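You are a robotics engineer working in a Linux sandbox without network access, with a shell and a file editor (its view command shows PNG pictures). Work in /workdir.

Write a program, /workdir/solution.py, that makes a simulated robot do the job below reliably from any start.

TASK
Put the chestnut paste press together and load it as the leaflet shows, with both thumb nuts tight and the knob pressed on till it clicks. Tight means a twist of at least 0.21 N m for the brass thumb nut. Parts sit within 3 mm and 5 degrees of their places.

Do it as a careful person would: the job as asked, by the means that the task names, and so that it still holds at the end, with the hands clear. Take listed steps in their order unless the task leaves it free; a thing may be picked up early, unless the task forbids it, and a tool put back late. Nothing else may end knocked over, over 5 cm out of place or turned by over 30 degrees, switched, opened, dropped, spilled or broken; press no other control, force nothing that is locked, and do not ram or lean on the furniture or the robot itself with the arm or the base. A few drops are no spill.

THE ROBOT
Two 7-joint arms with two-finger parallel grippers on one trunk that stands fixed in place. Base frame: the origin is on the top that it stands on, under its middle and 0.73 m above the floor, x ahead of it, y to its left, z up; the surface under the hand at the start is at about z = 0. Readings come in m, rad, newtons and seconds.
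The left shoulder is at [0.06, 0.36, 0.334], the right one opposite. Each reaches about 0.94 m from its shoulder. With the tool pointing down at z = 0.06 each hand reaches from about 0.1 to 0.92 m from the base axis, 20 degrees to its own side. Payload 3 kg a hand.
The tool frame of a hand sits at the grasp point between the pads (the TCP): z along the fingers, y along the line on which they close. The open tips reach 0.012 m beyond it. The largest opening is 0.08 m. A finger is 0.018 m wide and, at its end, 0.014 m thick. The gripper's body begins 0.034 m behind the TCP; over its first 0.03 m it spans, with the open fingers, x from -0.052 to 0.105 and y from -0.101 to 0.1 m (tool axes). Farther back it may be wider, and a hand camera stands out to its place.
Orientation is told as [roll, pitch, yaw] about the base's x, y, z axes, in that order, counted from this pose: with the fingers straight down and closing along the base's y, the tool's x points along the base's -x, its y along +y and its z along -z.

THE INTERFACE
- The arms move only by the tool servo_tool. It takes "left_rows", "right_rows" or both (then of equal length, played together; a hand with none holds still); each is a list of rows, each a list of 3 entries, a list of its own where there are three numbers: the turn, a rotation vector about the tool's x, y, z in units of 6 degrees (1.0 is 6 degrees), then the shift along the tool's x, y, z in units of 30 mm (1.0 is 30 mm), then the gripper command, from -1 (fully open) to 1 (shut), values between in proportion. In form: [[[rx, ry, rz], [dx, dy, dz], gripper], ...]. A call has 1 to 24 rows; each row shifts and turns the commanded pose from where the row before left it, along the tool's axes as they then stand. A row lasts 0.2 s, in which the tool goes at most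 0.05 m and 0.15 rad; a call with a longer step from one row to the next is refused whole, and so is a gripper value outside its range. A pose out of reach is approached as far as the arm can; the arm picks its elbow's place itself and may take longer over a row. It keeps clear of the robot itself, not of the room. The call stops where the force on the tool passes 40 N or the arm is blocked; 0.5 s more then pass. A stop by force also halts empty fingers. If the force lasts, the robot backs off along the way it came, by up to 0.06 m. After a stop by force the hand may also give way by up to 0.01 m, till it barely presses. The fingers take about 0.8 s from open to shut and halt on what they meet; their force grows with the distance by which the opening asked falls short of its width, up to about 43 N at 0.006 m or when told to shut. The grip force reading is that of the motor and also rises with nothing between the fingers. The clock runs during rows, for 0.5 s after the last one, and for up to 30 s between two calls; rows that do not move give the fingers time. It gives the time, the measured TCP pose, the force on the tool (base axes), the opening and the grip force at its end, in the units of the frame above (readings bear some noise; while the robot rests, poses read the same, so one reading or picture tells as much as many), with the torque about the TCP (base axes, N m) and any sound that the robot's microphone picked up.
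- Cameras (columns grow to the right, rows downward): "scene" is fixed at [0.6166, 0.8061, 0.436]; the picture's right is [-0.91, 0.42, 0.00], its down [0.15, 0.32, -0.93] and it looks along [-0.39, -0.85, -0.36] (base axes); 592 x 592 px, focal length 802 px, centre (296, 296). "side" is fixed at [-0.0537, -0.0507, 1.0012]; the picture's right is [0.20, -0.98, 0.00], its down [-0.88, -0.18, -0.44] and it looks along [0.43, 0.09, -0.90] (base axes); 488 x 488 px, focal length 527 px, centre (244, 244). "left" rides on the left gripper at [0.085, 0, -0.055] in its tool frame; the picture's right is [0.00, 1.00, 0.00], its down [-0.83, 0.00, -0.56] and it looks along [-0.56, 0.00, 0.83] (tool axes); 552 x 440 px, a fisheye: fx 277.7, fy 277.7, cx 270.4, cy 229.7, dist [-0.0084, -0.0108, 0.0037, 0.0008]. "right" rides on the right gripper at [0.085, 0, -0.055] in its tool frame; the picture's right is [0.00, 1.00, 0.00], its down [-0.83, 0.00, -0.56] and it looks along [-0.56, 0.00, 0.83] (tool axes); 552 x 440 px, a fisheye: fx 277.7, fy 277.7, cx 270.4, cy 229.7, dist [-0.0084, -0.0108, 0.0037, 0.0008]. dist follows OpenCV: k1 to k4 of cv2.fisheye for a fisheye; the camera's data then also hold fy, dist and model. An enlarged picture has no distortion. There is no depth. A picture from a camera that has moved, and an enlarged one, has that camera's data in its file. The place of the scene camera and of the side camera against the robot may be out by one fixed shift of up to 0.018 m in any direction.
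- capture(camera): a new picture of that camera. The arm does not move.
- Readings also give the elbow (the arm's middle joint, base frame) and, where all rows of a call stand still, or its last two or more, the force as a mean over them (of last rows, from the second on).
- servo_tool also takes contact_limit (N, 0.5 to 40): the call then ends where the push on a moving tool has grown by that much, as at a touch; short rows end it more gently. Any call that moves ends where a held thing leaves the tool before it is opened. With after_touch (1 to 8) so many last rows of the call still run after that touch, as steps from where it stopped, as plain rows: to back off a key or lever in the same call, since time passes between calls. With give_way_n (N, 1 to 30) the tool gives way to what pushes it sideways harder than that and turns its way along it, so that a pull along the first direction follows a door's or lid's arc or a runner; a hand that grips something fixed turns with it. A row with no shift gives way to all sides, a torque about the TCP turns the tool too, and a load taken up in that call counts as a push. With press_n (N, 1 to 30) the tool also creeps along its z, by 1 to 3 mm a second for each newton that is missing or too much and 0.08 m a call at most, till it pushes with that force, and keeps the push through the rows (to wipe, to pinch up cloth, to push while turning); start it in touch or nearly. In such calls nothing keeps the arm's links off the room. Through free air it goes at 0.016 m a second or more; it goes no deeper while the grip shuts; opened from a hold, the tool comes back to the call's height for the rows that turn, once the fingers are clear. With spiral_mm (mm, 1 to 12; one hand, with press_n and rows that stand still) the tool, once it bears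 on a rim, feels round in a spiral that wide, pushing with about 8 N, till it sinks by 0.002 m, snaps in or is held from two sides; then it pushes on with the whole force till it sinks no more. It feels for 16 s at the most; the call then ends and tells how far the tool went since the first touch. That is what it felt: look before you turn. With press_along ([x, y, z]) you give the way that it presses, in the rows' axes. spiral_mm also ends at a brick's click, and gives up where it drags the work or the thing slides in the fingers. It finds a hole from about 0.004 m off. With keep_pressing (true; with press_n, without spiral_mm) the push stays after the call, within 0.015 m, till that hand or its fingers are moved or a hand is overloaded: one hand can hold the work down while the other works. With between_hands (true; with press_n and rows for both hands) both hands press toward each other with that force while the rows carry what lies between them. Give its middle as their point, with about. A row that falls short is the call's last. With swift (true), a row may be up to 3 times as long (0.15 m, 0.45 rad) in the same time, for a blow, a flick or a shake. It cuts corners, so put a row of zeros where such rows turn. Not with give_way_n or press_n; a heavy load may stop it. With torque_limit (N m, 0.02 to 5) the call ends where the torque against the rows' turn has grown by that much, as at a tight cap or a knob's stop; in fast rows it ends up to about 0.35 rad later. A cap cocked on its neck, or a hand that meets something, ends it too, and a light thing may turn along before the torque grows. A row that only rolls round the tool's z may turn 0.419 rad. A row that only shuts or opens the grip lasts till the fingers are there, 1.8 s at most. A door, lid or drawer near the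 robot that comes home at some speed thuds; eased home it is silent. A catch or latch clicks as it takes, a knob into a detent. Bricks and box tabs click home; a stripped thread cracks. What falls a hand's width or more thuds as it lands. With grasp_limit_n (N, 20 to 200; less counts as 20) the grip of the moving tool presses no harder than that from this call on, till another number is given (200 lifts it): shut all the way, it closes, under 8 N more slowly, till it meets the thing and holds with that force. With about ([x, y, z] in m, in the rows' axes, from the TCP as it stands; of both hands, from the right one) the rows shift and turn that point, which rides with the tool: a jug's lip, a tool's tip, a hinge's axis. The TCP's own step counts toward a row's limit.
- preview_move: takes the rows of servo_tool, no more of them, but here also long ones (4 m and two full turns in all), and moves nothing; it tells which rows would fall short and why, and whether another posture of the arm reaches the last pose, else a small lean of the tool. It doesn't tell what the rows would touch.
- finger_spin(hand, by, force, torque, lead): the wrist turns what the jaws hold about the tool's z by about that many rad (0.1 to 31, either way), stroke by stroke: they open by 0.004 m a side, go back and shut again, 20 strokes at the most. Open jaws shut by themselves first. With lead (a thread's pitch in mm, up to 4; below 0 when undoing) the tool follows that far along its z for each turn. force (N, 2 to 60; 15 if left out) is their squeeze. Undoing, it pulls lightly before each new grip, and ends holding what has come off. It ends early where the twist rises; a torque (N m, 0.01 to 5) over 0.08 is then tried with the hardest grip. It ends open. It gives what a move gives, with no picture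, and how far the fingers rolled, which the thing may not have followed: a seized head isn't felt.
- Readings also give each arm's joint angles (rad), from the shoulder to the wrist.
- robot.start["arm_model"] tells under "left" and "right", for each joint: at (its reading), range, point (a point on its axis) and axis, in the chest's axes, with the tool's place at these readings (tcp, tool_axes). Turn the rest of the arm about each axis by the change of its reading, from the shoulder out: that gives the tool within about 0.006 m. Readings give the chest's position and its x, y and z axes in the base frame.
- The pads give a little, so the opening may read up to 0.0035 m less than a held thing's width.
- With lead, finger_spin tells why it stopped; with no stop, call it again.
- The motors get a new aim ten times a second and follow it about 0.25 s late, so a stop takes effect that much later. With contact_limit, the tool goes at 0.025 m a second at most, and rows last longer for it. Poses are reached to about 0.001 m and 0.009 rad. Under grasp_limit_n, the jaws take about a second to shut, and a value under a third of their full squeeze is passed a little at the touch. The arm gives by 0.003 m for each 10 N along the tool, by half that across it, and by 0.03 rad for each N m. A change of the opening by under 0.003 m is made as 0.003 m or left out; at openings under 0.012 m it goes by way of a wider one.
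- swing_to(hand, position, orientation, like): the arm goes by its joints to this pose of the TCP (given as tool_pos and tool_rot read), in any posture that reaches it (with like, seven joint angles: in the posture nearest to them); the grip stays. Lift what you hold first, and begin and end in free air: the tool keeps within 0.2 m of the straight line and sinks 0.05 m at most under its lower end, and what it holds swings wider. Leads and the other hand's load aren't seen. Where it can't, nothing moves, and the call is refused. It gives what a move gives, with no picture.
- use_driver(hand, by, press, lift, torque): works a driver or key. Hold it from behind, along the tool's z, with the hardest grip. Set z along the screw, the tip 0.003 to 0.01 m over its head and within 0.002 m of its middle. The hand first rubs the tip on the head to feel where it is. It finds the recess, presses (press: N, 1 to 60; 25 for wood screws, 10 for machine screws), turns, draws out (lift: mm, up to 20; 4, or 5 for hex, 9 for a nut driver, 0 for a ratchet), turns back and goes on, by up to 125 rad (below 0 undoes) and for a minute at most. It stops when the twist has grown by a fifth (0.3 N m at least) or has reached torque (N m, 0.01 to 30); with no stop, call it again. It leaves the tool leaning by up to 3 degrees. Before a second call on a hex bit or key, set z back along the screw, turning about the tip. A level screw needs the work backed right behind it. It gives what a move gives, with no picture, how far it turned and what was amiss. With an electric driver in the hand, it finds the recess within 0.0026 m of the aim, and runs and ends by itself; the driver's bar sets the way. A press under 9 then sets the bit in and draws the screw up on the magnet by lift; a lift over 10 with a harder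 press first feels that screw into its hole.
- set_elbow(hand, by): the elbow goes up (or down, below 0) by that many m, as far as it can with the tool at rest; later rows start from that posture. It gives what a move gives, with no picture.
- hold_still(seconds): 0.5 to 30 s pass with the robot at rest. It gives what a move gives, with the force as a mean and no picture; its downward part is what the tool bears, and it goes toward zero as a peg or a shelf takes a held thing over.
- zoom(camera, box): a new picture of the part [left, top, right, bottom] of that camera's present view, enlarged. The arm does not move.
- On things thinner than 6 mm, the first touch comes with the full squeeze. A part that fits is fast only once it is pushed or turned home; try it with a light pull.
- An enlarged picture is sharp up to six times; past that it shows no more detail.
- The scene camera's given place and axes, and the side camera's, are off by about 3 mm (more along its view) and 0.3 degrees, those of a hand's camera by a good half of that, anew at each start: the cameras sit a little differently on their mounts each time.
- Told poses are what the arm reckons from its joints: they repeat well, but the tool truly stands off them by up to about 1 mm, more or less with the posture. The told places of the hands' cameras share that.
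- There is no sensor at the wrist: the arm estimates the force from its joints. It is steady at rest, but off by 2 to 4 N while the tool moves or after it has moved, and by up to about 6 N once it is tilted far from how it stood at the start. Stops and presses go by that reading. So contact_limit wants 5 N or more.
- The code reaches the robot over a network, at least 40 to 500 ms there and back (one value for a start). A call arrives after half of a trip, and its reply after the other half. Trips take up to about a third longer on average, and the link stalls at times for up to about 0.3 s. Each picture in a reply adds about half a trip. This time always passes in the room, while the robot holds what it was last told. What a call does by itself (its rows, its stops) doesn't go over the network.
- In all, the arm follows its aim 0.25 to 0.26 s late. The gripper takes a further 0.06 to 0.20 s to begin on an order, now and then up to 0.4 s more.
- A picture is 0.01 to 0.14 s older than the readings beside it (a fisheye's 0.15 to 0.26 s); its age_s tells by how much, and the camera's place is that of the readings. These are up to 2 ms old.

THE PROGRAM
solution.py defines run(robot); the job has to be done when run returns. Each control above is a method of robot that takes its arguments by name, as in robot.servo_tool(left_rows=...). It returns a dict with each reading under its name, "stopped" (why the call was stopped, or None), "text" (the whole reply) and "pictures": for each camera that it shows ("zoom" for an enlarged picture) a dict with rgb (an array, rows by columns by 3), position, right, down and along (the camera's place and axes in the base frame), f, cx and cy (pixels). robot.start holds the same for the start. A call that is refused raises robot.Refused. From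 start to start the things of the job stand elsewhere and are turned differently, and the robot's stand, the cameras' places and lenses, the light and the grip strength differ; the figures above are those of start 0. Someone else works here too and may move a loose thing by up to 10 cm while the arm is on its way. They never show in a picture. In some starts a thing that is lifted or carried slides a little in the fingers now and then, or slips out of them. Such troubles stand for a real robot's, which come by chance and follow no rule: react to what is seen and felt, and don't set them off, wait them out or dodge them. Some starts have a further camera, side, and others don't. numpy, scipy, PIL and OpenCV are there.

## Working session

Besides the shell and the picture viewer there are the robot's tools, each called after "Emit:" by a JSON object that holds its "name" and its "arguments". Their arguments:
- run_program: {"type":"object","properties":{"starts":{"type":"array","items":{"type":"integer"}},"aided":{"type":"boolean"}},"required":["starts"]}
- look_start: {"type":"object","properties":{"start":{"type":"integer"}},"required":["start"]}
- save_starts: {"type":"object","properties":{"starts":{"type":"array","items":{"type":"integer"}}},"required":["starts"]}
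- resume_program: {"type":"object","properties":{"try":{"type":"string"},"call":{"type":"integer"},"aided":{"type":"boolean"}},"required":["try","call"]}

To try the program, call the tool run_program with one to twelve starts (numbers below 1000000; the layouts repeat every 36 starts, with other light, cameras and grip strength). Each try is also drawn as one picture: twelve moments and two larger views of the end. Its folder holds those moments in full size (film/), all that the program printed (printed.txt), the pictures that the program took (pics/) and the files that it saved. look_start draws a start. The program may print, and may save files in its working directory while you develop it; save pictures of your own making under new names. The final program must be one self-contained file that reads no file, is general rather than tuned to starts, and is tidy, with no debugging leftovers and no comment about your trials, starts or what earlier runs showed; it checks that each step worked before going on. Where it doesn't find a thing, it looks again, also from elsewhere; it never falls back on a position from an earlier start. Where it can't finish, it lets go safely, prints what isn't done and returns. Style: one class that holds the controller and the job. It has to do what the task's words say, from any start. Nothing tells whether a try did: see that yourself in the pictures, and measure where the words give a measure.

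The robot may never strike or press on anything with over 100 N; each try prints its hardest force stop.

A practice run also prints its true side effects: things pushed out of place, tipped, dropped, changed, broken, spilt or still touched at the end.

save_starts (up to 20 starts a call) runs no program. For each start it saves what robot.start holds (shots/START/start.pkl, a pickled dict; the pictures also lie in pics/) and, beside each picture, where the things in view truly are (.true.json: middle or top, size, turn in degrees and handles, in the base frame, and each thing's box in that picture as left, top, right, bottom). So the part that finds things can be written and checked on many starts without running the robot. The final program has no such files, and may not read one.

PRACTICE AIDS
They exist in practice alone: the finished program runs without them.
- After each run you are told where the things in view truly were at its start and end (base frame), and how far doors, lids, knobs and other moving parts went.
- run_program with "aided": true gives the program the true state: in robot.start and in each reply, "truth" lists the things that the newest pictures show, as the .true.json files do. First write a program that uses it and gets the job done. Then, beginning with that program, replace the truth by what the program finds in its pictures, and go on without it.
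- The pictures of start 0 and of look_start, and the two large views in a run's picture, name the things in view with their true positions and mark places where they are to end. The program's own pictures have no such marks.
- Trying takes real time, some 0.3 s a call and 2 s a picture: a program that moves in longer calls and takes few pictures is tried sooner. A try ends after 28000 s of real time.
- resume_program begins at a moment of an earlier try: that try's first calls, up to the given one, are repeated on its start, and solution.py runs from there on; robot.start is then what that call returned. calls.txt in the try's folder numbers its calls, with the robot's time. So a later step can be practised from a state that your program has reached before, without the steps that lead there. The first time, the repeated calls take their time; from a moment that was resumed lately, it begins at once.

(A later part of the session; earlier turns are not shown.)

```bash
cd /workdir && ls && wc -l src/* dev/*
```

```text
dev
pics
runs
shots
solution.py
src
start0
    96 src/a_geom.py
   118 src/b_kin.py
   157 src/c_parts.py
    89 src/d_room.py
   249 src/e_vision.py
   166 src/f_find.py
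   129 src/g_plan.py
   731 src/h_job.py
    75 dev/base.py
     7 dev/build.sh
    28 dev/diag.py
    74 dev/dims.py
     2 dev/e
    20 dev/e1.py
    14 dev/e2.py
    37 dev/e3.py
    33 dev/e4.py
    36 dev/e5.py
    22 dev/e6.py
     3 dev/ed.py
    32 dev/kin.py
    48 dev/lib.py
     3 dev/log.sh
    18 dev/m1.py
    26 dev/m2.py
    33 dev/m3.py
    17 dev/m4.py
    16 dev/m5.py
    10 dev/m6.py
    14 dev/m7.py
    13 dev/maps.py
   101 dev/meas.py
    11 dev/mont.py
   141 dev/p1.py
    11 dev/p2.py
     3 dev/par.sh
    34 dev/plantest.py
    35 dev/plantest2.py
    19 dev/rep.py
     9 dev/showshots.py
     6 dev/t1.py
    10 dev/t2.py
    83 dev/trace.py
     8 dev/v1.py
    40 dev/v2.py
     9 dev/v3.py
    18 dev/v4.py
    17 dev/v5.py
    16 dev/v6.py
    11 dev/v7.py
    22 dev/x1.py
  2920 total
```

```bash
cd /workdir && cat src/a_geom.py src/b_kin.py src/c_parts.py
```

```text
"""Assembles and loads the chestnut paste press, in the order of its leaflet.

Lengths are in millimetres and angles in radians; a pose is a 4 x 4 matrix in the base frame.
"""
from functools import lru_cache
from heapq import heappop, heappush
from itertools import product
from types import SimpleNamespace as Record

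import cv2
import numpy as np
from scipy.spatial.transform import Rotation

DEG = np.pi / 180


# ----------------------------------------------------------------------------------------------
# Poses
# ----------------------------------------------------------------------------------------------

def spin(axis, angle):
    """Rotation matrices about the x (0), y (1) or z (2) axis."""
    angle = np.asarray(angle, float)
    out = np.zeros(angle.shape + (3, 3))
    i, j = (axis + 1) % 3, (axis + 2) % 3
    out[..., axis, axis] = 1
    out[..., i, i] = out[..., j, j] = np.cos(angle)
    out[..., j, i] = np.sin(angle)
    out[..., i, j] = -np.sin(angle)
    return out


def frame(position=(0, 0, 0), rotation=np.eye(3)):
    out = np.eye(4)
    out[:3, :3], out[:3, 3] = rotation, position
    return out


def upright(position, yaw=0.0):
    return frame(position, spin(2, yaw))


def shifted(pose, shift):
    return frame(pose[:3, 3] + shift, pose[:3, :3])


def raised(pose, height):
    return shifted(pose, (0, 0, height))


def apply(pose, points):
    return np.asarray(points) @ pose[:3, :3].T + pose[:3, 3]


def inverse(pose):
    return np.linalg.inv(pose)


def yaw_of(pose):
    return np.arctan2(pose[1, 0] - pose[0, 1], pose[0, 0] + pose[1, 1])


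def lean_of(pose):
    return np.arccos(np.clip(pose[2, 2], -1, 1))


def turn_between(start, goal):
    """The rotation vector from one pose to another, in the first one's axes."""
    return Rotation.from_matrix(start[:3, :3].T @ goal[:3, :3]).as_rotvec()


def turned(vector):
    return Rotation.from_rotvec(vector).as_matrix()


def norm(vectors):
    return np.linalg.norm(vectors, axis=-1)


def unit(vectors):
    return vectors / (norm(vectors)[..., None] + 1e-12)


def circle(radius, z=0, x=0, y=0, count=24):
    angles = (np.arange(count) + 0.5) * 2 * np.pi / count
    return np.c_[x + radius * np.cos(angles), y + radius * np.sin(angles), np.full(count, z)]


FINGERS_DOWN = np.diag([-1.0, 1.0, -1.0])


def tool_axes(yaw, tilt=0.0):
    """The tool turned about the vertical and tilted about the line on which its jaws close."""
    return spin(2, yaw) @ spin(1, tilt) @ FINGERS_DOWN


# ----------------------------------------------------------------------------------------------
# The robot's arms and hands
# ----------------------------------------------------------------------------------------------

SIDES = {"left": -1, "right": 1}
OTHER = {"left": "right", "right": "left"}
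JOINT_LOW = np.array([-2.862, -1.728, -2.862, 0.105, -2.862, -0.576, -3.648])
JOINT_HIGH = np.array([2.862, 1.728, 2.862, 3.037, 2.862, 3.124, 2.077])
UPPER_ARM, FOREARM, HAND_LINK = np.array([[82.5, 0, 316], [-82.5, 0, 384], [-88, 0, 207]])
PARKED = np.array([-1.5, 0, 0, 0.95, 0, 2.2, 0])
POLE = np.array([(-15, 0, 100), (-135, 0, 700)])
POLE_GAP = 160
FINGER_TIP = 12

# The hand without fingers and camera, as boxes in the tool frame: (x from, to, y from, to, z from, to).
HAND_BOXES = [(-22, 22, -101, 101, -50, -33), (-31, 31, -101, 101, -105, -50),
              (-52, -27, -16, 16, -86, -44), (25, 85, -13, 13, -102, -60),
              (-44, 44, -22, 22, -190, -103), (-35, 35, -92, 50, -190, -103)]
CAMERA_CUBE = frame((85, 0, -55), spin(1, -34 * DEG))


def shoulder(hand):
    return np.array([60.0, -360.0 * SIDES[hand], 334.0])


def limbs(hand, joints):
    """The places of the elbow and the wrist, and the forearm's axes, for one posture or many."""
    q1, q2, q3, q4 = np.transpose(joints)[:4]
    upper = spin(2, SIDES[hand] * q1) @ spin(1, q2) @ spin(2, SIDES[hand] * q3)
    lower = upper @ spin(1, q4)
    elbow = shoulder(hand) + upper @ UPPER_ARM
    return elbow, elbow + lower @ FOREARM, lower


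def forward(hand, joints):
    """The tool's pose in a posture."""
    _, wrist, lower = limbs(hand, joints)
    last = lower @ spin(2, SIDES[hand] * joints[4]) @ spin(1, joints[5])
    return frame(wrist + last @ HAND_LINK, last @ spin(2, SIDES[hand] * joints[6]))


def from_pole(points):
    return norm(np.cross(points - POLE[0], unit(POLE[1] - POLE[0])))


def postures(hand, pose):
    """All joint angles that reach a pose, for a fine sweep of the last joint."""
    side = SIDES[hand]
    q7 = np.linspace(JOINT_LOW[6], JOINT_HIGH[6], 500)
    last = pose[:3, :3] @ spin(2, -side * q7)
    reach = pose[:3, 3] - last @ HAND_LINK - shoulder(hand)
    local = np.einsum("nij,ni->nj", last, reach)
    a, b = norm(UPPER_ARM), norm(FOREARM)
    crook = np.arctan2(UPPER_ARM[0], UPPER_ARM[2]) - np.arctan2(FOREARM[0], FOREARM[2])
    with np.errstate(invalid="ignore"):
        q4 = np.arccos((norm(reach) ** 2 - a * a - b * b) / (2 * a * b)) + crook
        span = spin(1, -q4) @ UPPER_ARM + FOREARM
        spread = np.arccos(span[:, 2] / np.hypot(local[:, 0], local[:, 2]))
    found = []
    for q6 in np.arctan2(-local[:, 0], local[:, 2]) + np.array([spread, -spread]):
        fifth = last @ spin(1, -q6)
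        seen = np.einsum("nij,ni->nj", fifth, reach) * span[:, :1]
        q5 = -np.arctan2(seen[:, 1], seen[:, 0])
        upper = fifth @ spin(2, -q5) @ spin(1, -q4)
        for k in (1, -1):
            found.append(np.c_[side * np.arctan2(k * upper[:, 1, 2], k * upper[:, 0, 2]),
                               k * np.arccos(np.clip(upper[:, 2, 2], -1, 1)),
                               side * np.arctan2(k * upper[:, 2, 1], -k * upper[:, 2, 0]), q4,
                               side * q5, (q6 - JOINT_LOW[5]) % (2 * np.pi) + JOINT_LOW[5], q7])
    found = np.vstack(found)
    return found[((found > JOINT_LOW + 0.03) & (found < JOINT_HIGH - 0.03)).all(1)]


def easiest_posture(hand, pose, below=None):
    """The least strained joint angles for a pose, and their strain (infinite if there are none).

    Given a posture below, they are ones from which the arm can glide down to it. An arm with its
    elbow turned aside can't do that through the upright stand of its shoulder.
    """
    found = postures(hand, pose)
    found = found[(found[:, 1] > -1.25) & (found[:, 3] > 0.6)]
    if below is None:
        found = found[abs(found[:, 2]) < 1.9]
    elif abs(below[2]) > 0.25 and below[1] > 0:
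        found = found[(found[:, 1] > 0.15) & (abs(found - below).max(1) < 1.1)]
    else:
        found = found[abs(found - below).max(1) < 0.7]
    elbow, wrist, _ = limbs(hand, found)
    spare = from_pole(np.linspace(elbow, wrist, 7)).min(0, initial=np.inf) - POLE_GAP
    room = np.minimum(found - JOINT_LOW, JOINT_HIGH - found)
    strain = (3 * np.exp(-room / 0.15).sum(1) + 3 * np.exp((0.6 - found[:, 3]) / 0.15) + 2 * np.exp(-abs(spare) / 8)
              + 1.5 * np.minimum(abs(found[:, 2]), found[:, 2] ** 2) + 0.7 * found[:, 4] ** 2)
    strain[spare < 0] = np.inf
    return (found[strain.argmin()], strain.min()) if np.isfinite(strain).any() else (None, np.inf)


def box_skin(box, spacing=6):
    """Points on the surface of a box."""
    ticks = [np.linspace(low, high, int((high - low) / spacing) + 2)
             for low, high in zip(box[::2], box[1::2])]
    grid = np.stack(np.meshgrid(*ticks), -1).reshape(-1, 3)
    return grid[((grid == box[::2]) | (grid == box[1::2])).any(1)]


def finger_boxes(opening):
    gap = opening / 2
    one = [(-9, 9, gap, gap + 14, -6, FINGER_TIP), (-11, 11, gap + 2, gap + 20, -16, -6),
           (-11, 11, gap + 2, gap + 26, -34, -16)]
    return one + [(x0, x1, -y1, -y0, z0, z1) for x0, x1, y0, y1, z0, z1 in one]


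HAND_SKIN = np.vstack([box_skin(box) for box in HAND_BOXES] + [apply(CAMERA_CUBE, box_skin((-15, 15) * 3))])


def hand_skin(opening):
    return np.vstack([HAND_SKIN] + [box_skin(box, 4) for box in finger_boxes(opening)])


# ----------------------------------------------------------------------------------------------
# The parts of the press
# ----------------------------------------------------------------------------------------------

POST = 62
POST_TOP = 178
FALLEN = 30 * DEG
UPSIDE_DOWN = 150 * DEG


def line_edge(start, end):
    """An edge is a row of points, each followed by the direction in which the edge runs there."""
    start, way = np.array(start, float), np.subtract(end, start)
    count = int(norm(way) / 1.5) + 1
    return np.c_[start + np.outer(np.arange(count) + 0.5, way / count), np.tile(unit(way), (count, 1))]


def rim_edge(x, radius, z):
    points = circle(radius, count=int(3 * radius) + 10)
    return np.c_[points + (x, 0, z), np.cross((0, 0, 1), unit(points))]


def slab_edges(a, b, corner, top):
    edges = []
    for z in (0, top):
        for side in (-1, 1):
            edges.append(line_edge((corner - a, side * b, z), (a - corner, side * b, z)))
            edges.append(line_edge((side * a, corner - b, z), (side * a, b - corner, z)))
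    return edges


def tubes_of(x, outline):
    """A turned body as a stack of tubes: x, inner and outer radius, underside and top."""
    corners = np.array(outline, float)
    (r0, z0), (r1, z1) = corners.T, np.roll(corners, 1, 0).T
    levels = np.unique(np.r_[z0, *(np.arange(min(a, b), max(a, b), 2.5)
                                   for a, b in zip(z0[r0 != r1], z1[r0 != r1]))])
    tubes = []
    for low, high in zip(levels, levels[1:]):
        z = (low + high) / 2
        cut = (z0 < z) != (z1 < z)
        radii = r0[cut] + (r1 - r0)[cut] * (z - z0[cut]) / (z1 - z0)[cut]
        tubes.append((x, radii.min(), radii.max(), low, high))
    return tubes


def shape(*lathes, slab=None, holes=()):
    """Turned bodies (x, outline as (radius, z) corners) and a slab with round holes (x, radius).

    A slab is (half length, half width, corner radius, thickness).
    """
    rims = [(x, r, z) for x, outline in lathes for r, z in outline if r]
    rims += [(x, r, z) for x, r in holes for z in (0, slab[3])]
    return Record(lathes=lathes, slab=slab, holes=holes,
                  creases=np.vstack([rim_edge(*rim) for rim in rims] + (slab_edges(*slab) if slab else [])),
                  tubes=np.array([tube for lathe in lathes for tube in tubes_of(*lathe)]).reshape(-1, 5),
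                  height=max(z for _, _, z in rims) if slab else max(z for _, z in lathes[0][1]),
                  radius=np.hypot(*slab[:2]) if slab else max(r for _, r, _ in rims))


def turned_part(*outline):
    return shape((0, outline))


POST_OUTLINE = ((0, 18), (7.9, 18), (7.9, 62), (3.95, 62), (3.95, 176.8), (2.8, 178), (0, 178))
SHAPES = {
    "base": shape((-POST, POST_OUTLINE), (POST, POST_OUTLINE),
                  (0, ((23.8, 18), (27.3, 18), (27.3, 23.5), (23.8, 23.5))), slab=(94.9, 54.8, 12, 18)),
    "cup": turned_part((0, 0), (20.7, 0), (27.1, 21), (25.6, 21), (0, 3)),
    "shelf": shape(slab=(77.9, 27.95, 0, 8), holes=((-POST, 4.9), (0, 18.6), (POST, 4.9))),
    "die": turned_part((0, 0), (17.5, 0), (17.5, 8.5), (27.1, 8.5), (27.1, 15.5), (26.5, 16), (19.6, 16),
                       (19.6, 26.6), (18.4, 30), (0, 30)),
    "ring": turned_part((20.85, 0), (26.5, 0), (26.95, 0.5), (26.95, 6.5), (26.5, 7), (20.85, 7),
                        (20.05, 6.2), (20.05, 0.8)),
    "barrel": turned_part((20.35, 0), (24.7, 0), (24.7, 50), (20.35, 50)),
    "paste": turned_part((0, 0), (17.1, 0), (18.4, 1.3), (18.4, 34), (17.4, 35), (0, 35)),
    "piston": turned_part((0, 0), (19.1, 0), (19.5, 0.7), (19.5, 11.3), (18.7, 12.2), (6.05, 12.2),
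                          (6.05, 75.1), (4, 75.1), (4, 84), (3, 85), (0, 85)),
    "sleeve": turned_part((4.6, 0), (8.5, 0), (9, 0.5), (9, 81.5), (8.5, 82), (5.45, 82), (4.6, 81.15)),
    "bar": shape(slab=(77.9, 16.9, 0, 10), holes=((-POST, 4.8), (0, 10.6), (POST, 4.8))),
    "bush": turned_part((6.6, 0), (9.65, 0), (9.65, 10.3), (15, 10.3), (15, 17.5), (14.5, 18), (7.25, 18),
                        (6.6, 17.35)),
    "nut": turned_part((4.3, 0), (7.9, 0), (7.9, 4.4), (13.95, 4.4), (13.95, 13.5), (13.45, 14), (5.15, 14),
                       (4.3, 13.2)),
    "knob": turned_part((0, 0), (12.9, 0), (12.9, 11.6), (19, 11.6), (19, 19), (17.7, 21.5), (0, 25)),
}

# The edges of the robot's own wide open pads, by which each hand camera is set right.
PAD_LINES = [((8.95, 42.5, 9.9), (8.8, 53.2, 10.3)), ((8.6, 49.5, 9.5), (8.9, 49.4, -3.4)),
             ((8.8, 54.2, 9.1), (9, 54.25, -3.4)), ((7.5, 48, -5.45), (-6.7, 48, -5.4)),
             ((-8.3, 47.2, -5.3), (-8.9, 42.4, -4.8))]
SHAPES["pads"] = Record(lathes=(), tubes=(), slab=None, creases=np.vstack(
    [line_edge(*np.multiply(line, (1, side, 1))) for line in PAD_LINES for side in (1, -1)]))


def leaflet_step(kind, seat, gates, width, tip, at=0, spots=((0, 0),), short=0):
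    """One step of the leaflet.

    The part ends with its underside at the height seat, at the distance at along the line of the
    posts. On the way down it has to pass the gates, each a part that guides it and the height at
    which they meet. It is gripped across width at one of the spots, with the finger tips tip above
    its underside, and is let go short of its seat where the hand cannot follow it all the way.
    """
    return Record(kind=kind, seat=seat, gates=gates, width=width, tip=tip, at=at, spots=spots,
                  short=short)


ON_POSTS = [("base", POST_TOP)]
LEAFLET = [
    leaflet_step("cup", 18, [("base", 23.5)], 54, 10),
    leaflet_step("shelf", 62, ON_POSTS, 11.7, 1.5, spots=((0, -22.15), (0, 22.15))),
    leaflet_step("die", 62, [("shelf", 70)], 39, 19),
    leaflet_step("ring", 78, [("die", 92)], 7, 2.5, spots=((0, -23.2), (0, 23.2)), short=12.5),
    leaflet_step("barrel", 85, [("die", 92)], 49.2, 33),
    leaflet_step("paste", 92, [("barrel", 135)], 36.8, 25, short=20),
    leaflet_step("piston", 127, [("barrel", 135)], 12, 57, short=1),
    leaflet_step("sleeve", 70, ON_POSTS, 18, 71, at=-POST),
    leaflet_step("sleeve", 70, ON_POSTS, 18, 71, at=POST),
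    leaflet_step("bar", 152, [("base", 212), *ON_POSTS], 34, 2, spots=((-42, 0), (42, 0))),
    leaflet_step("bush", 152, [("piston", 212), ("piston", 202), ("bar", 162)], 30, 12.5, short=5),
    leaflet_step("nut", 162, ON_POSTS, 28, 8, at=-POST, short=6),
    leaflet_step("nut", 162, ON_POSTS, 28, 8, at=POST, short=6),
    leaflet_step("knob", 203, [("piston", 212)], 38, 10, short=2),
]


# How far the finger tips go down a part that stands on its head, and its width there.
HEAD_GRIPS = {"cup": (12, 48), "die": (7, 35), "bush": (9, 19.3), "nut": (11.5, 28), "knob": (10, 25.8)}


def bounds(body, margin):
    """Points around a body."""
    form = SHAPES[body.kind]
    if form.slab:
        a, b = np.add(form.slab[:2], margin)
        outline = box_skin((-a, a, -b, b, 0, 0), 15)
    else:
        outline = circle(form.radius + margin, count=12)
    return apply(body.pose, np.vstack([outline, outline + (0, 0, form.height)]))


def corners_of(kind, pose):
    return apply(pose, SHAPES[kind].creases[:, :3])


def resting(kind, lean, yaw):
    """The pose of a part that rests on the table at a lean, with its middle above the origin."""
    pose = frame(rotation=spin(2, yaw) @ spin(1, lean))
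    x, y, _ = apply(pose, (0, 0, SHAPES[kind].height / 2))
    return shifted(pose, (-x, -y, -corners_of(kind, pose)[:, 2].min()))


def alike(kind, pose):
    """The poses that a part's symmetry makes the same."""
    return [pose @ upright((0, 0, 0), yaw * DEG) for yaw in range(0, 360, 180 if SHAPES[kind].slab else 10)]
```

```bash
cd /workdir && cat src/d_room.py src/e_vision.py
```

```text
# ----------------------------------------------------------------------------------------------
# The room as a map of heights
# ----------------------------------------------------------------------------------------------

CELL = 2
MAP_CORNER = np.array([-300, -1000])
MAP_SIZE = (650, 1000)
MARGINS = (0, 2, 4, 6, 10, 14, 20, 30)
ROBOT_FRONT = 200
TALLEST = 280
LEAFLET_SLOPE = 1.65
SILL_DEPTH = 78
CELLS = np.moveaxis(np.indices(MAP_SIZE + (1,)), 0, -1)[:, :, 0] * CELL + (*(MAP_CORNER + CELL / 2), 0)


def cell_middles(z):
    return CELLS + (0, 0, z)


def grown(mask, margin):
    return cv2.distanceTransform((~mask).astype(np.uint8), cv2.DIST_L2, 5) * CELL <= margin


def cell_of(points):
    index = ((points[..., :2] - MAP_CORNER) // CELL).astype(int)
    return np.clip(index[..., 0], 0, MAP_SIZE[0] - 1), np.clip(index[..., 1], 0, MAP_SIZE[1] - 1)


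def stamp(heights, outline, top):
    """Raises the map to top within the convex hull of some points."""
    corners = np.round(((outline[:, :2] - MAP_CORNER) / CELL - 0.5)[:, ::-1] * 16).astype(np.int32)
    patch = cv2.fillConvexPoly(np.zeros(MAP_SIZE, np.uint8), cv2.convexHull(corners), 1, shift=4)
    np.maximum(heights, top, out=heights, where=patch > 0)


def stamp_part(heights, kind, pose):
    form = SHAPES[kind]
    if lean_of(pose) > FALLEN:
        stamp(heights, corners_of(kind, pose), corners_of(kind, pose)[:, 2].max())
    if form.slab:
        a, b, _, top = form.slab
        corners = apply(pose, [(x, y, top) for x in (-a, a) for y in (-b, b)])
        stamp(heights, corners, corners[:, 2].max())
    for x, outline in form.lathes:
        for radius, z in outline:
            rim = apply(pose, circle(radius, z, x))
            stamp(heights, rim, rim[:, 2].max())


@lru_cache(None)
def robot_heights():
    """The robot's feet and the leaning pole between them, with the room that they are to be left."""
    heights = np.zeros(MAP_SIZE, np.float32)
    stamp(heights, circle(55), 62)
    stamp(heights, np.vstack([circle(12, 0, x, y) for x in (-88, 61) for y in (-18, 18)]), 110)
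    for x, _, z in np.linspace(*POLE, 25):
        stamp(heights, np.vstack([circle(34, 0, x), circle(34, 0, -200)]), z + 25)
    for hand in SIDES:
        x, y, _ = shoulder(hand)
        stamp(heights, np.vstack([circle(90, 0, x, y), circle(100, 0, x - 70, y)]), 140)
        stamp(heights, circle(90, 0, x, y), 400)
    return heights


def stamp_idle_arm(heights, hand, angle):
    """The shoulder housing and the upper arm of an arm that waits with its first joint at an angle."""
    x, y, _ = shoulder(hand)
    dx, dy, _ = spin(2, SIDES[hand] * angle) @ (0, 62, 0)
    stamp(heights, np.vstack([circle(92, 0, x + dx, y + dy), circle(92, 0, x - dx, y - dy)]), 420)
    stamp(heights, circle(90, 0, x, y), 700)


def widened(heights, margin):
    return cv2.dilate(heights, cv2.getStructuringElement(cv2.MORPH_ELLIPSE, (2 * (margin // CELL) + 1,) * 2))


def maps_of(heights):
    """The map grown sideways: by each of the margins for the hand, and by the forearm's radius."""
    hand = [np.maximum(heights, robot_heights())]
    for more in np.diff(MARGINS):
        hand.append(widened(hand[-1], more))
    return Record(hand=np.array(hand), arm=widened(widened(heights, 24), 24))


def clearance(maps, points):
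    """The widest of the margins that the points keep from everything; -1 if they touch."""
    i, j = cell_of(points)
    kept = int((maps.hand[:, i, j] < points[:, 2]).all(1).sum())
    return MARGINS[kept - 1] if kept else -1
# ----------------------------------------------------------------------------------------------
# Pictures
# ----------------------------------------------------------------------------------------------

def told_eye(picture):
    """The camera's pose as the robot tells it."""
    axes = Rotation.from_matrix(np.c_[picture["right"], picture["down"], picture["along"]])
    return frame(1000 * np.array(picture["position"]), axes.as_matrix())


def lens_of(picture):
    return Record(focus=np.array([picture["f"], picture.get("fy", picture["f"])]),
                  centre=np.array([picture["cx"], picture["cy"]]) - 0.5,
                  bends=picture.get("dist"), size=np.array(picture["rgb"].shape[1::-1]))


def through(lens, points):
    """The pixels at which points, given in the camera's axes, appear."""
    flat, depth = points[..., :2], np.maximum(points[..., 2:], 1)
    if lens.bends is None:
        return flat / depth * lens.focus.astype(points.dtype) + lens.centre.astype(points.dtype)
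    angle = np.arctan2(norm(flat)[..., None], depth)
    bent = angle * np.polyval([*lens.bends[::-1], 1], angle ** 2)
    return unit(flat) * bent * lens.focus + lens.centre


def project(view, points):
    return through(view.lens, apply(inverse(view.eye), points))


def sample(image, pixels):
    """An image at any array of pixels; zero outside it."""
    flat = pixels.astype(np.float32).reshape(-1, 2)
    table = np.pad(flat, ((0, 1000 - len(flat) % 1000), (0, 0))).reshape(-1, 1000, 2)
    found = cv2.remap(image, table, None, cv2.INTER_LINEAR).reshape(-1, *image.shape[2:])
    return found[:len(flat)].reshape(pixels.shape[:-1] + image.shape[2:])


def view_of(picture, tool, mount):
    """A picture of a hand camera, with what is worked out from it once."""
    rgb = cv2.GaussianBlur(picture["rgb"].astype(np.float32), (0, 0), 0.8)
    slope = (cv2.Sobel(rgb, -1, 1, 0) + 1j * cv2.Sobel(rgb, -1, 0, 1)) / 8
    power = (abs(slope) ** 2).sum(2)
    grain = np.sqrt(np.percentile(power[power > 0], 35))
    grain_lines = -(slope ** 2).sum(2) / (power + (3 * grain + 1) ** 2)
    view = Record(rgb=rgb, tints=tints_of(rgb), grain=grain, lines=np.dstack([grain_lines.real, grain_lines.imag]),
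                  fields={}, matches={}, lens=lens_of(picture), tool=tool, eye=tool @ mount,
                  open=np.zeros(rgb.shape[:2], np.uint8))
    view.open[3:-3, 3:-3] = 1
    return view


def tints_of(rgb):
    """Brightness, greenness and warmth of each pixel, against those of the green table."""
    red, green, blue = np.log(cv2.GaussianBlur(rgb, (0, 0), 1) + 10).transpose(2, 0, 1)
    tints = np.dstack([green, green - (red + blue) / 2, red - blue])
    greenish = tints[(tints[..., 1] > 0.045) & (tints[..., 1] < 0.13) & (tints[..., 2] < 0.4)]
    return tints - (np.median(greenish, 0) if len(greenish) > 3000 else np.float32([5, 0.08, 0.05]))


def mask_hand(view, opening):
    for box in finger_boxes(opening) + [(-31, 31, y, y + 40, -50, -33) for y in range(-100, 100, 40)]:
        corners = project(view, apply(view.tool, box_skin(box, 15)))
        cv2.fillConvexPoly(view.open, cv2.convexHull(np.clip(corners, -3000, 3000).astype(np.int32)), 0)


def in_sight(view, points):
    """Whether points lie in the picture and not behind the hand."""
    return sample(view.open, project(view, points)) > 0


# ----------------------------------------------------------------------------------------------
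# Fitting the parts' edges to pictures
# ----------------------------------------------------------------------------------------------

def outline_edges(form, eye):
    """The lines along which turned bodies curve out of an eye's sight."""
    edges = []
    for x, outline in form.lathes:
        bearing, distance = np.arctan2(eye[1], eye[0] - x), np.hypot(eye[1], eye[0] - x)
        for (r0, z0), (r1, z1) in zip(outline, outline[1:] + outline[:1]):
            if abs(z1 - z0) > 3 and r0 and r1:
                level = r0 + (r1 - r0) * (eye[2] - z0) / (z1 - z0)
                if abs(level) < distance:
                    for angle in bearing + np.array([1, -1]) * np.arccos(level / distance):
                        c, s = np.cos(angle), np.sin(angle)
                        edges.append(line_edge((x + r0 * c, r0 * s, z0), (x + r1 * c, r1 * s, z1)))
    return edges


def hidden_by(body, points, eye, skin=0.25):
    """Whether a body lies between points and the eye."""
    form = SHAPES[body.kind]
    local = inverse(body.pose)
    start = apply(local, points)
    way = apply(local, eye) - start + 1e-9
    hidden = np.zeros(len(points), bool)
    if form.slab:
        a, b, _, top = form.slab
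        cuts = (np.array([[(-a, -b, 0)], [(a, b, top)]]) + [[[skin]], [[-skin]]] - start) / way
        enter, leave = np.maximum(cuts.min(0).max(1), 0), np.minimum(cuts.max(0).min(1), 1)
        ends = start[:, :2] + np.array([enter, leave])[..., None] * way[:, :2]
        hidden = enter < leave
        for x, radius in form.holes:
            hidden &= norm(ends - (x, 0)).max(0) > radius + skin
    for x, inner, outer, low, high in form.tubes:
        flat = start[:, :2] - (x, 0)
        cuts = np.clip((np.array([[low + skin], [high - skin]]) - start[:, 2]) / way[:, 2], 0, 1)
        nearest = np.clip(-(flat * way[:, :2]).sum(1) / (way[:, :2] ** 2).sum(1), cuts.min(0), cuts.max(0))
        radii = norm(flat + np.array([nearest, *cuts])[..., None] * way[:, :2])
        hidden |= ((cuts[0] != cuts[1]) & (radii[0] < outer - skin)
                   & (radii[1:].max(0) > (inner + skin if inner else -1)))
    return hidden


def carried(pose, edges):
    return np.c_[apply(pose, edges[:, :3]), edges[:, 3:] @ pose[:3, :3].T]


def edges_seen(body, eye, others=()):
    """The edges of a body that nothing hides from an eye. The clear barrel shows all of its own."""
    form = SHAPES[body.kind]
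    edges = carried(body.pose, np.vstack([form.creases] + outline_edges(form, apply(inverse(body.pose), eye))))
    for other in [body] * (body.kind != "barrel") + [other for other in others if other is not body]:
        edges = edges[~hidden_by(other, edges[:, :3], eye)]
    return edges


def edges_shown(view, body, others=()):
    edges = edges_seen(body, view.eye[:3, 3], others)
    return edges[in_sight(view, edges[:, :3])]


def line_field(view, blur):
    """The direction of the picture's lines, blurred by some pixels, and where they are in sight."""
    blur = max(round(blur, 1), 0.3)
    if blur not in view.fields:
        field = np.dstack([cv2.GaussianBlur(view.lines, (0, 0), blur), np.ones_like(view.open)])
        view.fields = {blur: (field * view.open[..., None]).astype(np.float32)}
    return view.fields[blur]


def agreement(view, edges, shifts, blur):
    """For each shift of some edges: how many of their points lie on like lines, and are in sight."""
    local = inverse(view.eye)
    points = apply(local, edges[:, :3]).astype(np.float32)
    moves = (shifts @ local[:3, :3].T).astype(np.float32)
    middle = points + moves.mean(0)
    runs = through(view.lens, middle + edges[:, 3:] @ local[:3, :3].T) - through(view.lens, middle)
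    runs = (unit(runs) @ (1, 1j)) ** 2
    field = line_field(view, blur * view.lens.focus[0] / norm(middle.mean(0)))
    sums = []
    for some in np.array_split(moves, len(moves) // 4000 + 1):
        found = sample(field, through(view.lens, points + some[:, None]))
        sums.append(np.c_[found[..., 0] @ runs.real + found[..., 1] @ runs.imag, found[..., 2].sum(1)])
    return np.vstack(sums).T


def offsets_to_picture(view, edges, reach):
    """For each edge point: the way across the edge, how far the picture's edge lies along that way
    (looking about reach far) and how distinct it is."""
    points, runs = edges[:, :3], edges[:, 3:]
    rays = points - view.eye[:3, 3]
    across = unit(np.cross(rays, runs))
    pixel = (norm(rays) / view.lens.focus[0])[:, None]
    width = max(reach / np.median(pixel), 1)
    steps = np.arange(-round(3 * width) - 1, round(3 * width) + 1.1, 0.5)
    paths = points[:, None] + (steps * pixel)[..., None] * across[:, None]
    shades = sum(sample(view.rgb, project(view, paths + (k * pixel * runs)[:, None])) for k in (-2, 0, 2)) / 3
    slope = norm(shades[:, 3:] - shades[:, :-3]) / 1.5
    before, here, after = slope[:, :-2], slope[:, 1:-1], slope[:, 2:]
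    places = steps[1:-4] + 0.75 + 0.25 * (before - after) / np.minimum(before - 2 * here + after, -1e-6)
    strength = ((here >= before) & (here > after)) * here ** 2 / (here ** 2 + (3 * view.grain + 1) ** 2)
    rank = strength * (1 + 0.15 * np.log1p(here)) * np.exp(-0.5 * (places / width) ** 2)
    best = np.arange(len(points)), rank.argmax(1)
    found = np.clip(places[best], steps[0], steps[-1])
    return across, found * pixel[:, 0], strength[best] / (1 + (found / width) ** 2) ** 2


def group(bodies, spread):
    """Bodies that move as one. Spread is how far they may be off, in the first one's axes:
    along x, y and z, and about them in degrees."""
    return Record(bodies=bodies, spread=np.multiply(spread, (1, 1, 1, DEG, DEG, DEG)) + 1e-6, moved=np.zeros(6))


def move_group(members, motion):
    pivot = members.bodies[0].pose
    change = pivot @ frame(motion[:3], turned(motion[3:])) @ inverse(pivot)
    for body in members.bodies:
        body.pose = change @ body.pose
    members.moved += motion


def fit(views, groups, others=(), reaches=(1.2, 0.9, 0.6, 0.45, 0.3, 0.25, 0.2, 0.2)):
    """Moves groups of bodies until their edges lie on those in the pictures."""
    bodies = list({id(body): body for members in groups for body in members.bodies}.values())
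    spread = np.concatenate([members.spread for members in groups])
    shown = [(view, body, carried(inverse(body.pose), edges_shown(view, body, [*bodies, *others])))
             for view in views for body in bodies]
    for reach in reaches:
        rows = [np.diag(1 / spread)]
        wanted = [-np.concatenate([members.moved for members in groups]) / spread]
        for view, body, own_edges in shown:
            if not len(own_edges):
                continue
            edges = carried(body.pose, own_edges)
            across, offset, trust = offsets_to_picture(view, edges, reach)
            weight = np.sqrt(trust) / (0.5 + reach)
            effects = []
            for members in groups:
                pivot = members.bodies[0].pose
                arm, way = apply(inverse(pivot), edges[:, :3]), across @ pivot[:3, :3]
                effects.append(np.c_[way, np.cross(arm, way)] * any(body is b for b in members.bodies))
            rows.append(np.hstack(effects) * weight[:, None])
            wanted.append(offset * weight)
        motions = np.linalg.lstsq(np.vstack(rows) * spread, np.concatenate(wanted), rcond=None)[0] * spread
        for members, motion in zip(groups, motions.reshape(-1, 6)):
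            move_group(members, motion)


def best_shift(views, bodies, shifts, others=(), blur=0.3):
    """The one of some shifts that lays bodies best on the pictures."""
    scores = np.zeros(len(shifts))
    for view in views:
        edges = np.vstack([edges_shown(view, body, [*bodies, *others]) for body in bodies])
        if len(edges):
            scores += agreement(view, edges[::len(edges) // 400 + 1], shifts, blur)[0]
    return shifts[scores.argmax()]


def support(view, bodies, others=()):
    """The share of some bodies' edges that a picture bears out."""
    edges = np.vstack([edges_shown(view, body, [*bodies, *others]) for body in bodies])
    return agreement(view, edges, np.zeros((1, 3)), 0)[0, 0] / (len(edges) + 20) if len(edges) else 0


def lattice(reach, spacing):
    """Points around the origin, as far as reach along x, y and z."""
    ticks = [np.arange(-(far // spacing), far // spacing + 1) * spacing for far in reach]
    return np.stack(np.meshgrid(*ticks, indexing="ij"), -1).reshape(-1, 3)


def mount_error(view):
    """How far the wide open pads appear from where they are, in the tool's axes."""
    pads = Record(kind="pads", pose=view.tool)
    shifts = lattice((9, 5, 9), 0.6) @ view.tool[:3, :3].T
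    pads.pose = shifted(pads.pose, best_shift([view], [pads], shifts))
    fit([view], [group([pads], (2, 2, 2, 0, 0, 0))], reaches=(0.6, 0.4, 0.3, 0.3, 0.3))
    return apply(inverse(view.tool), pads.pose[:3, 3])
```

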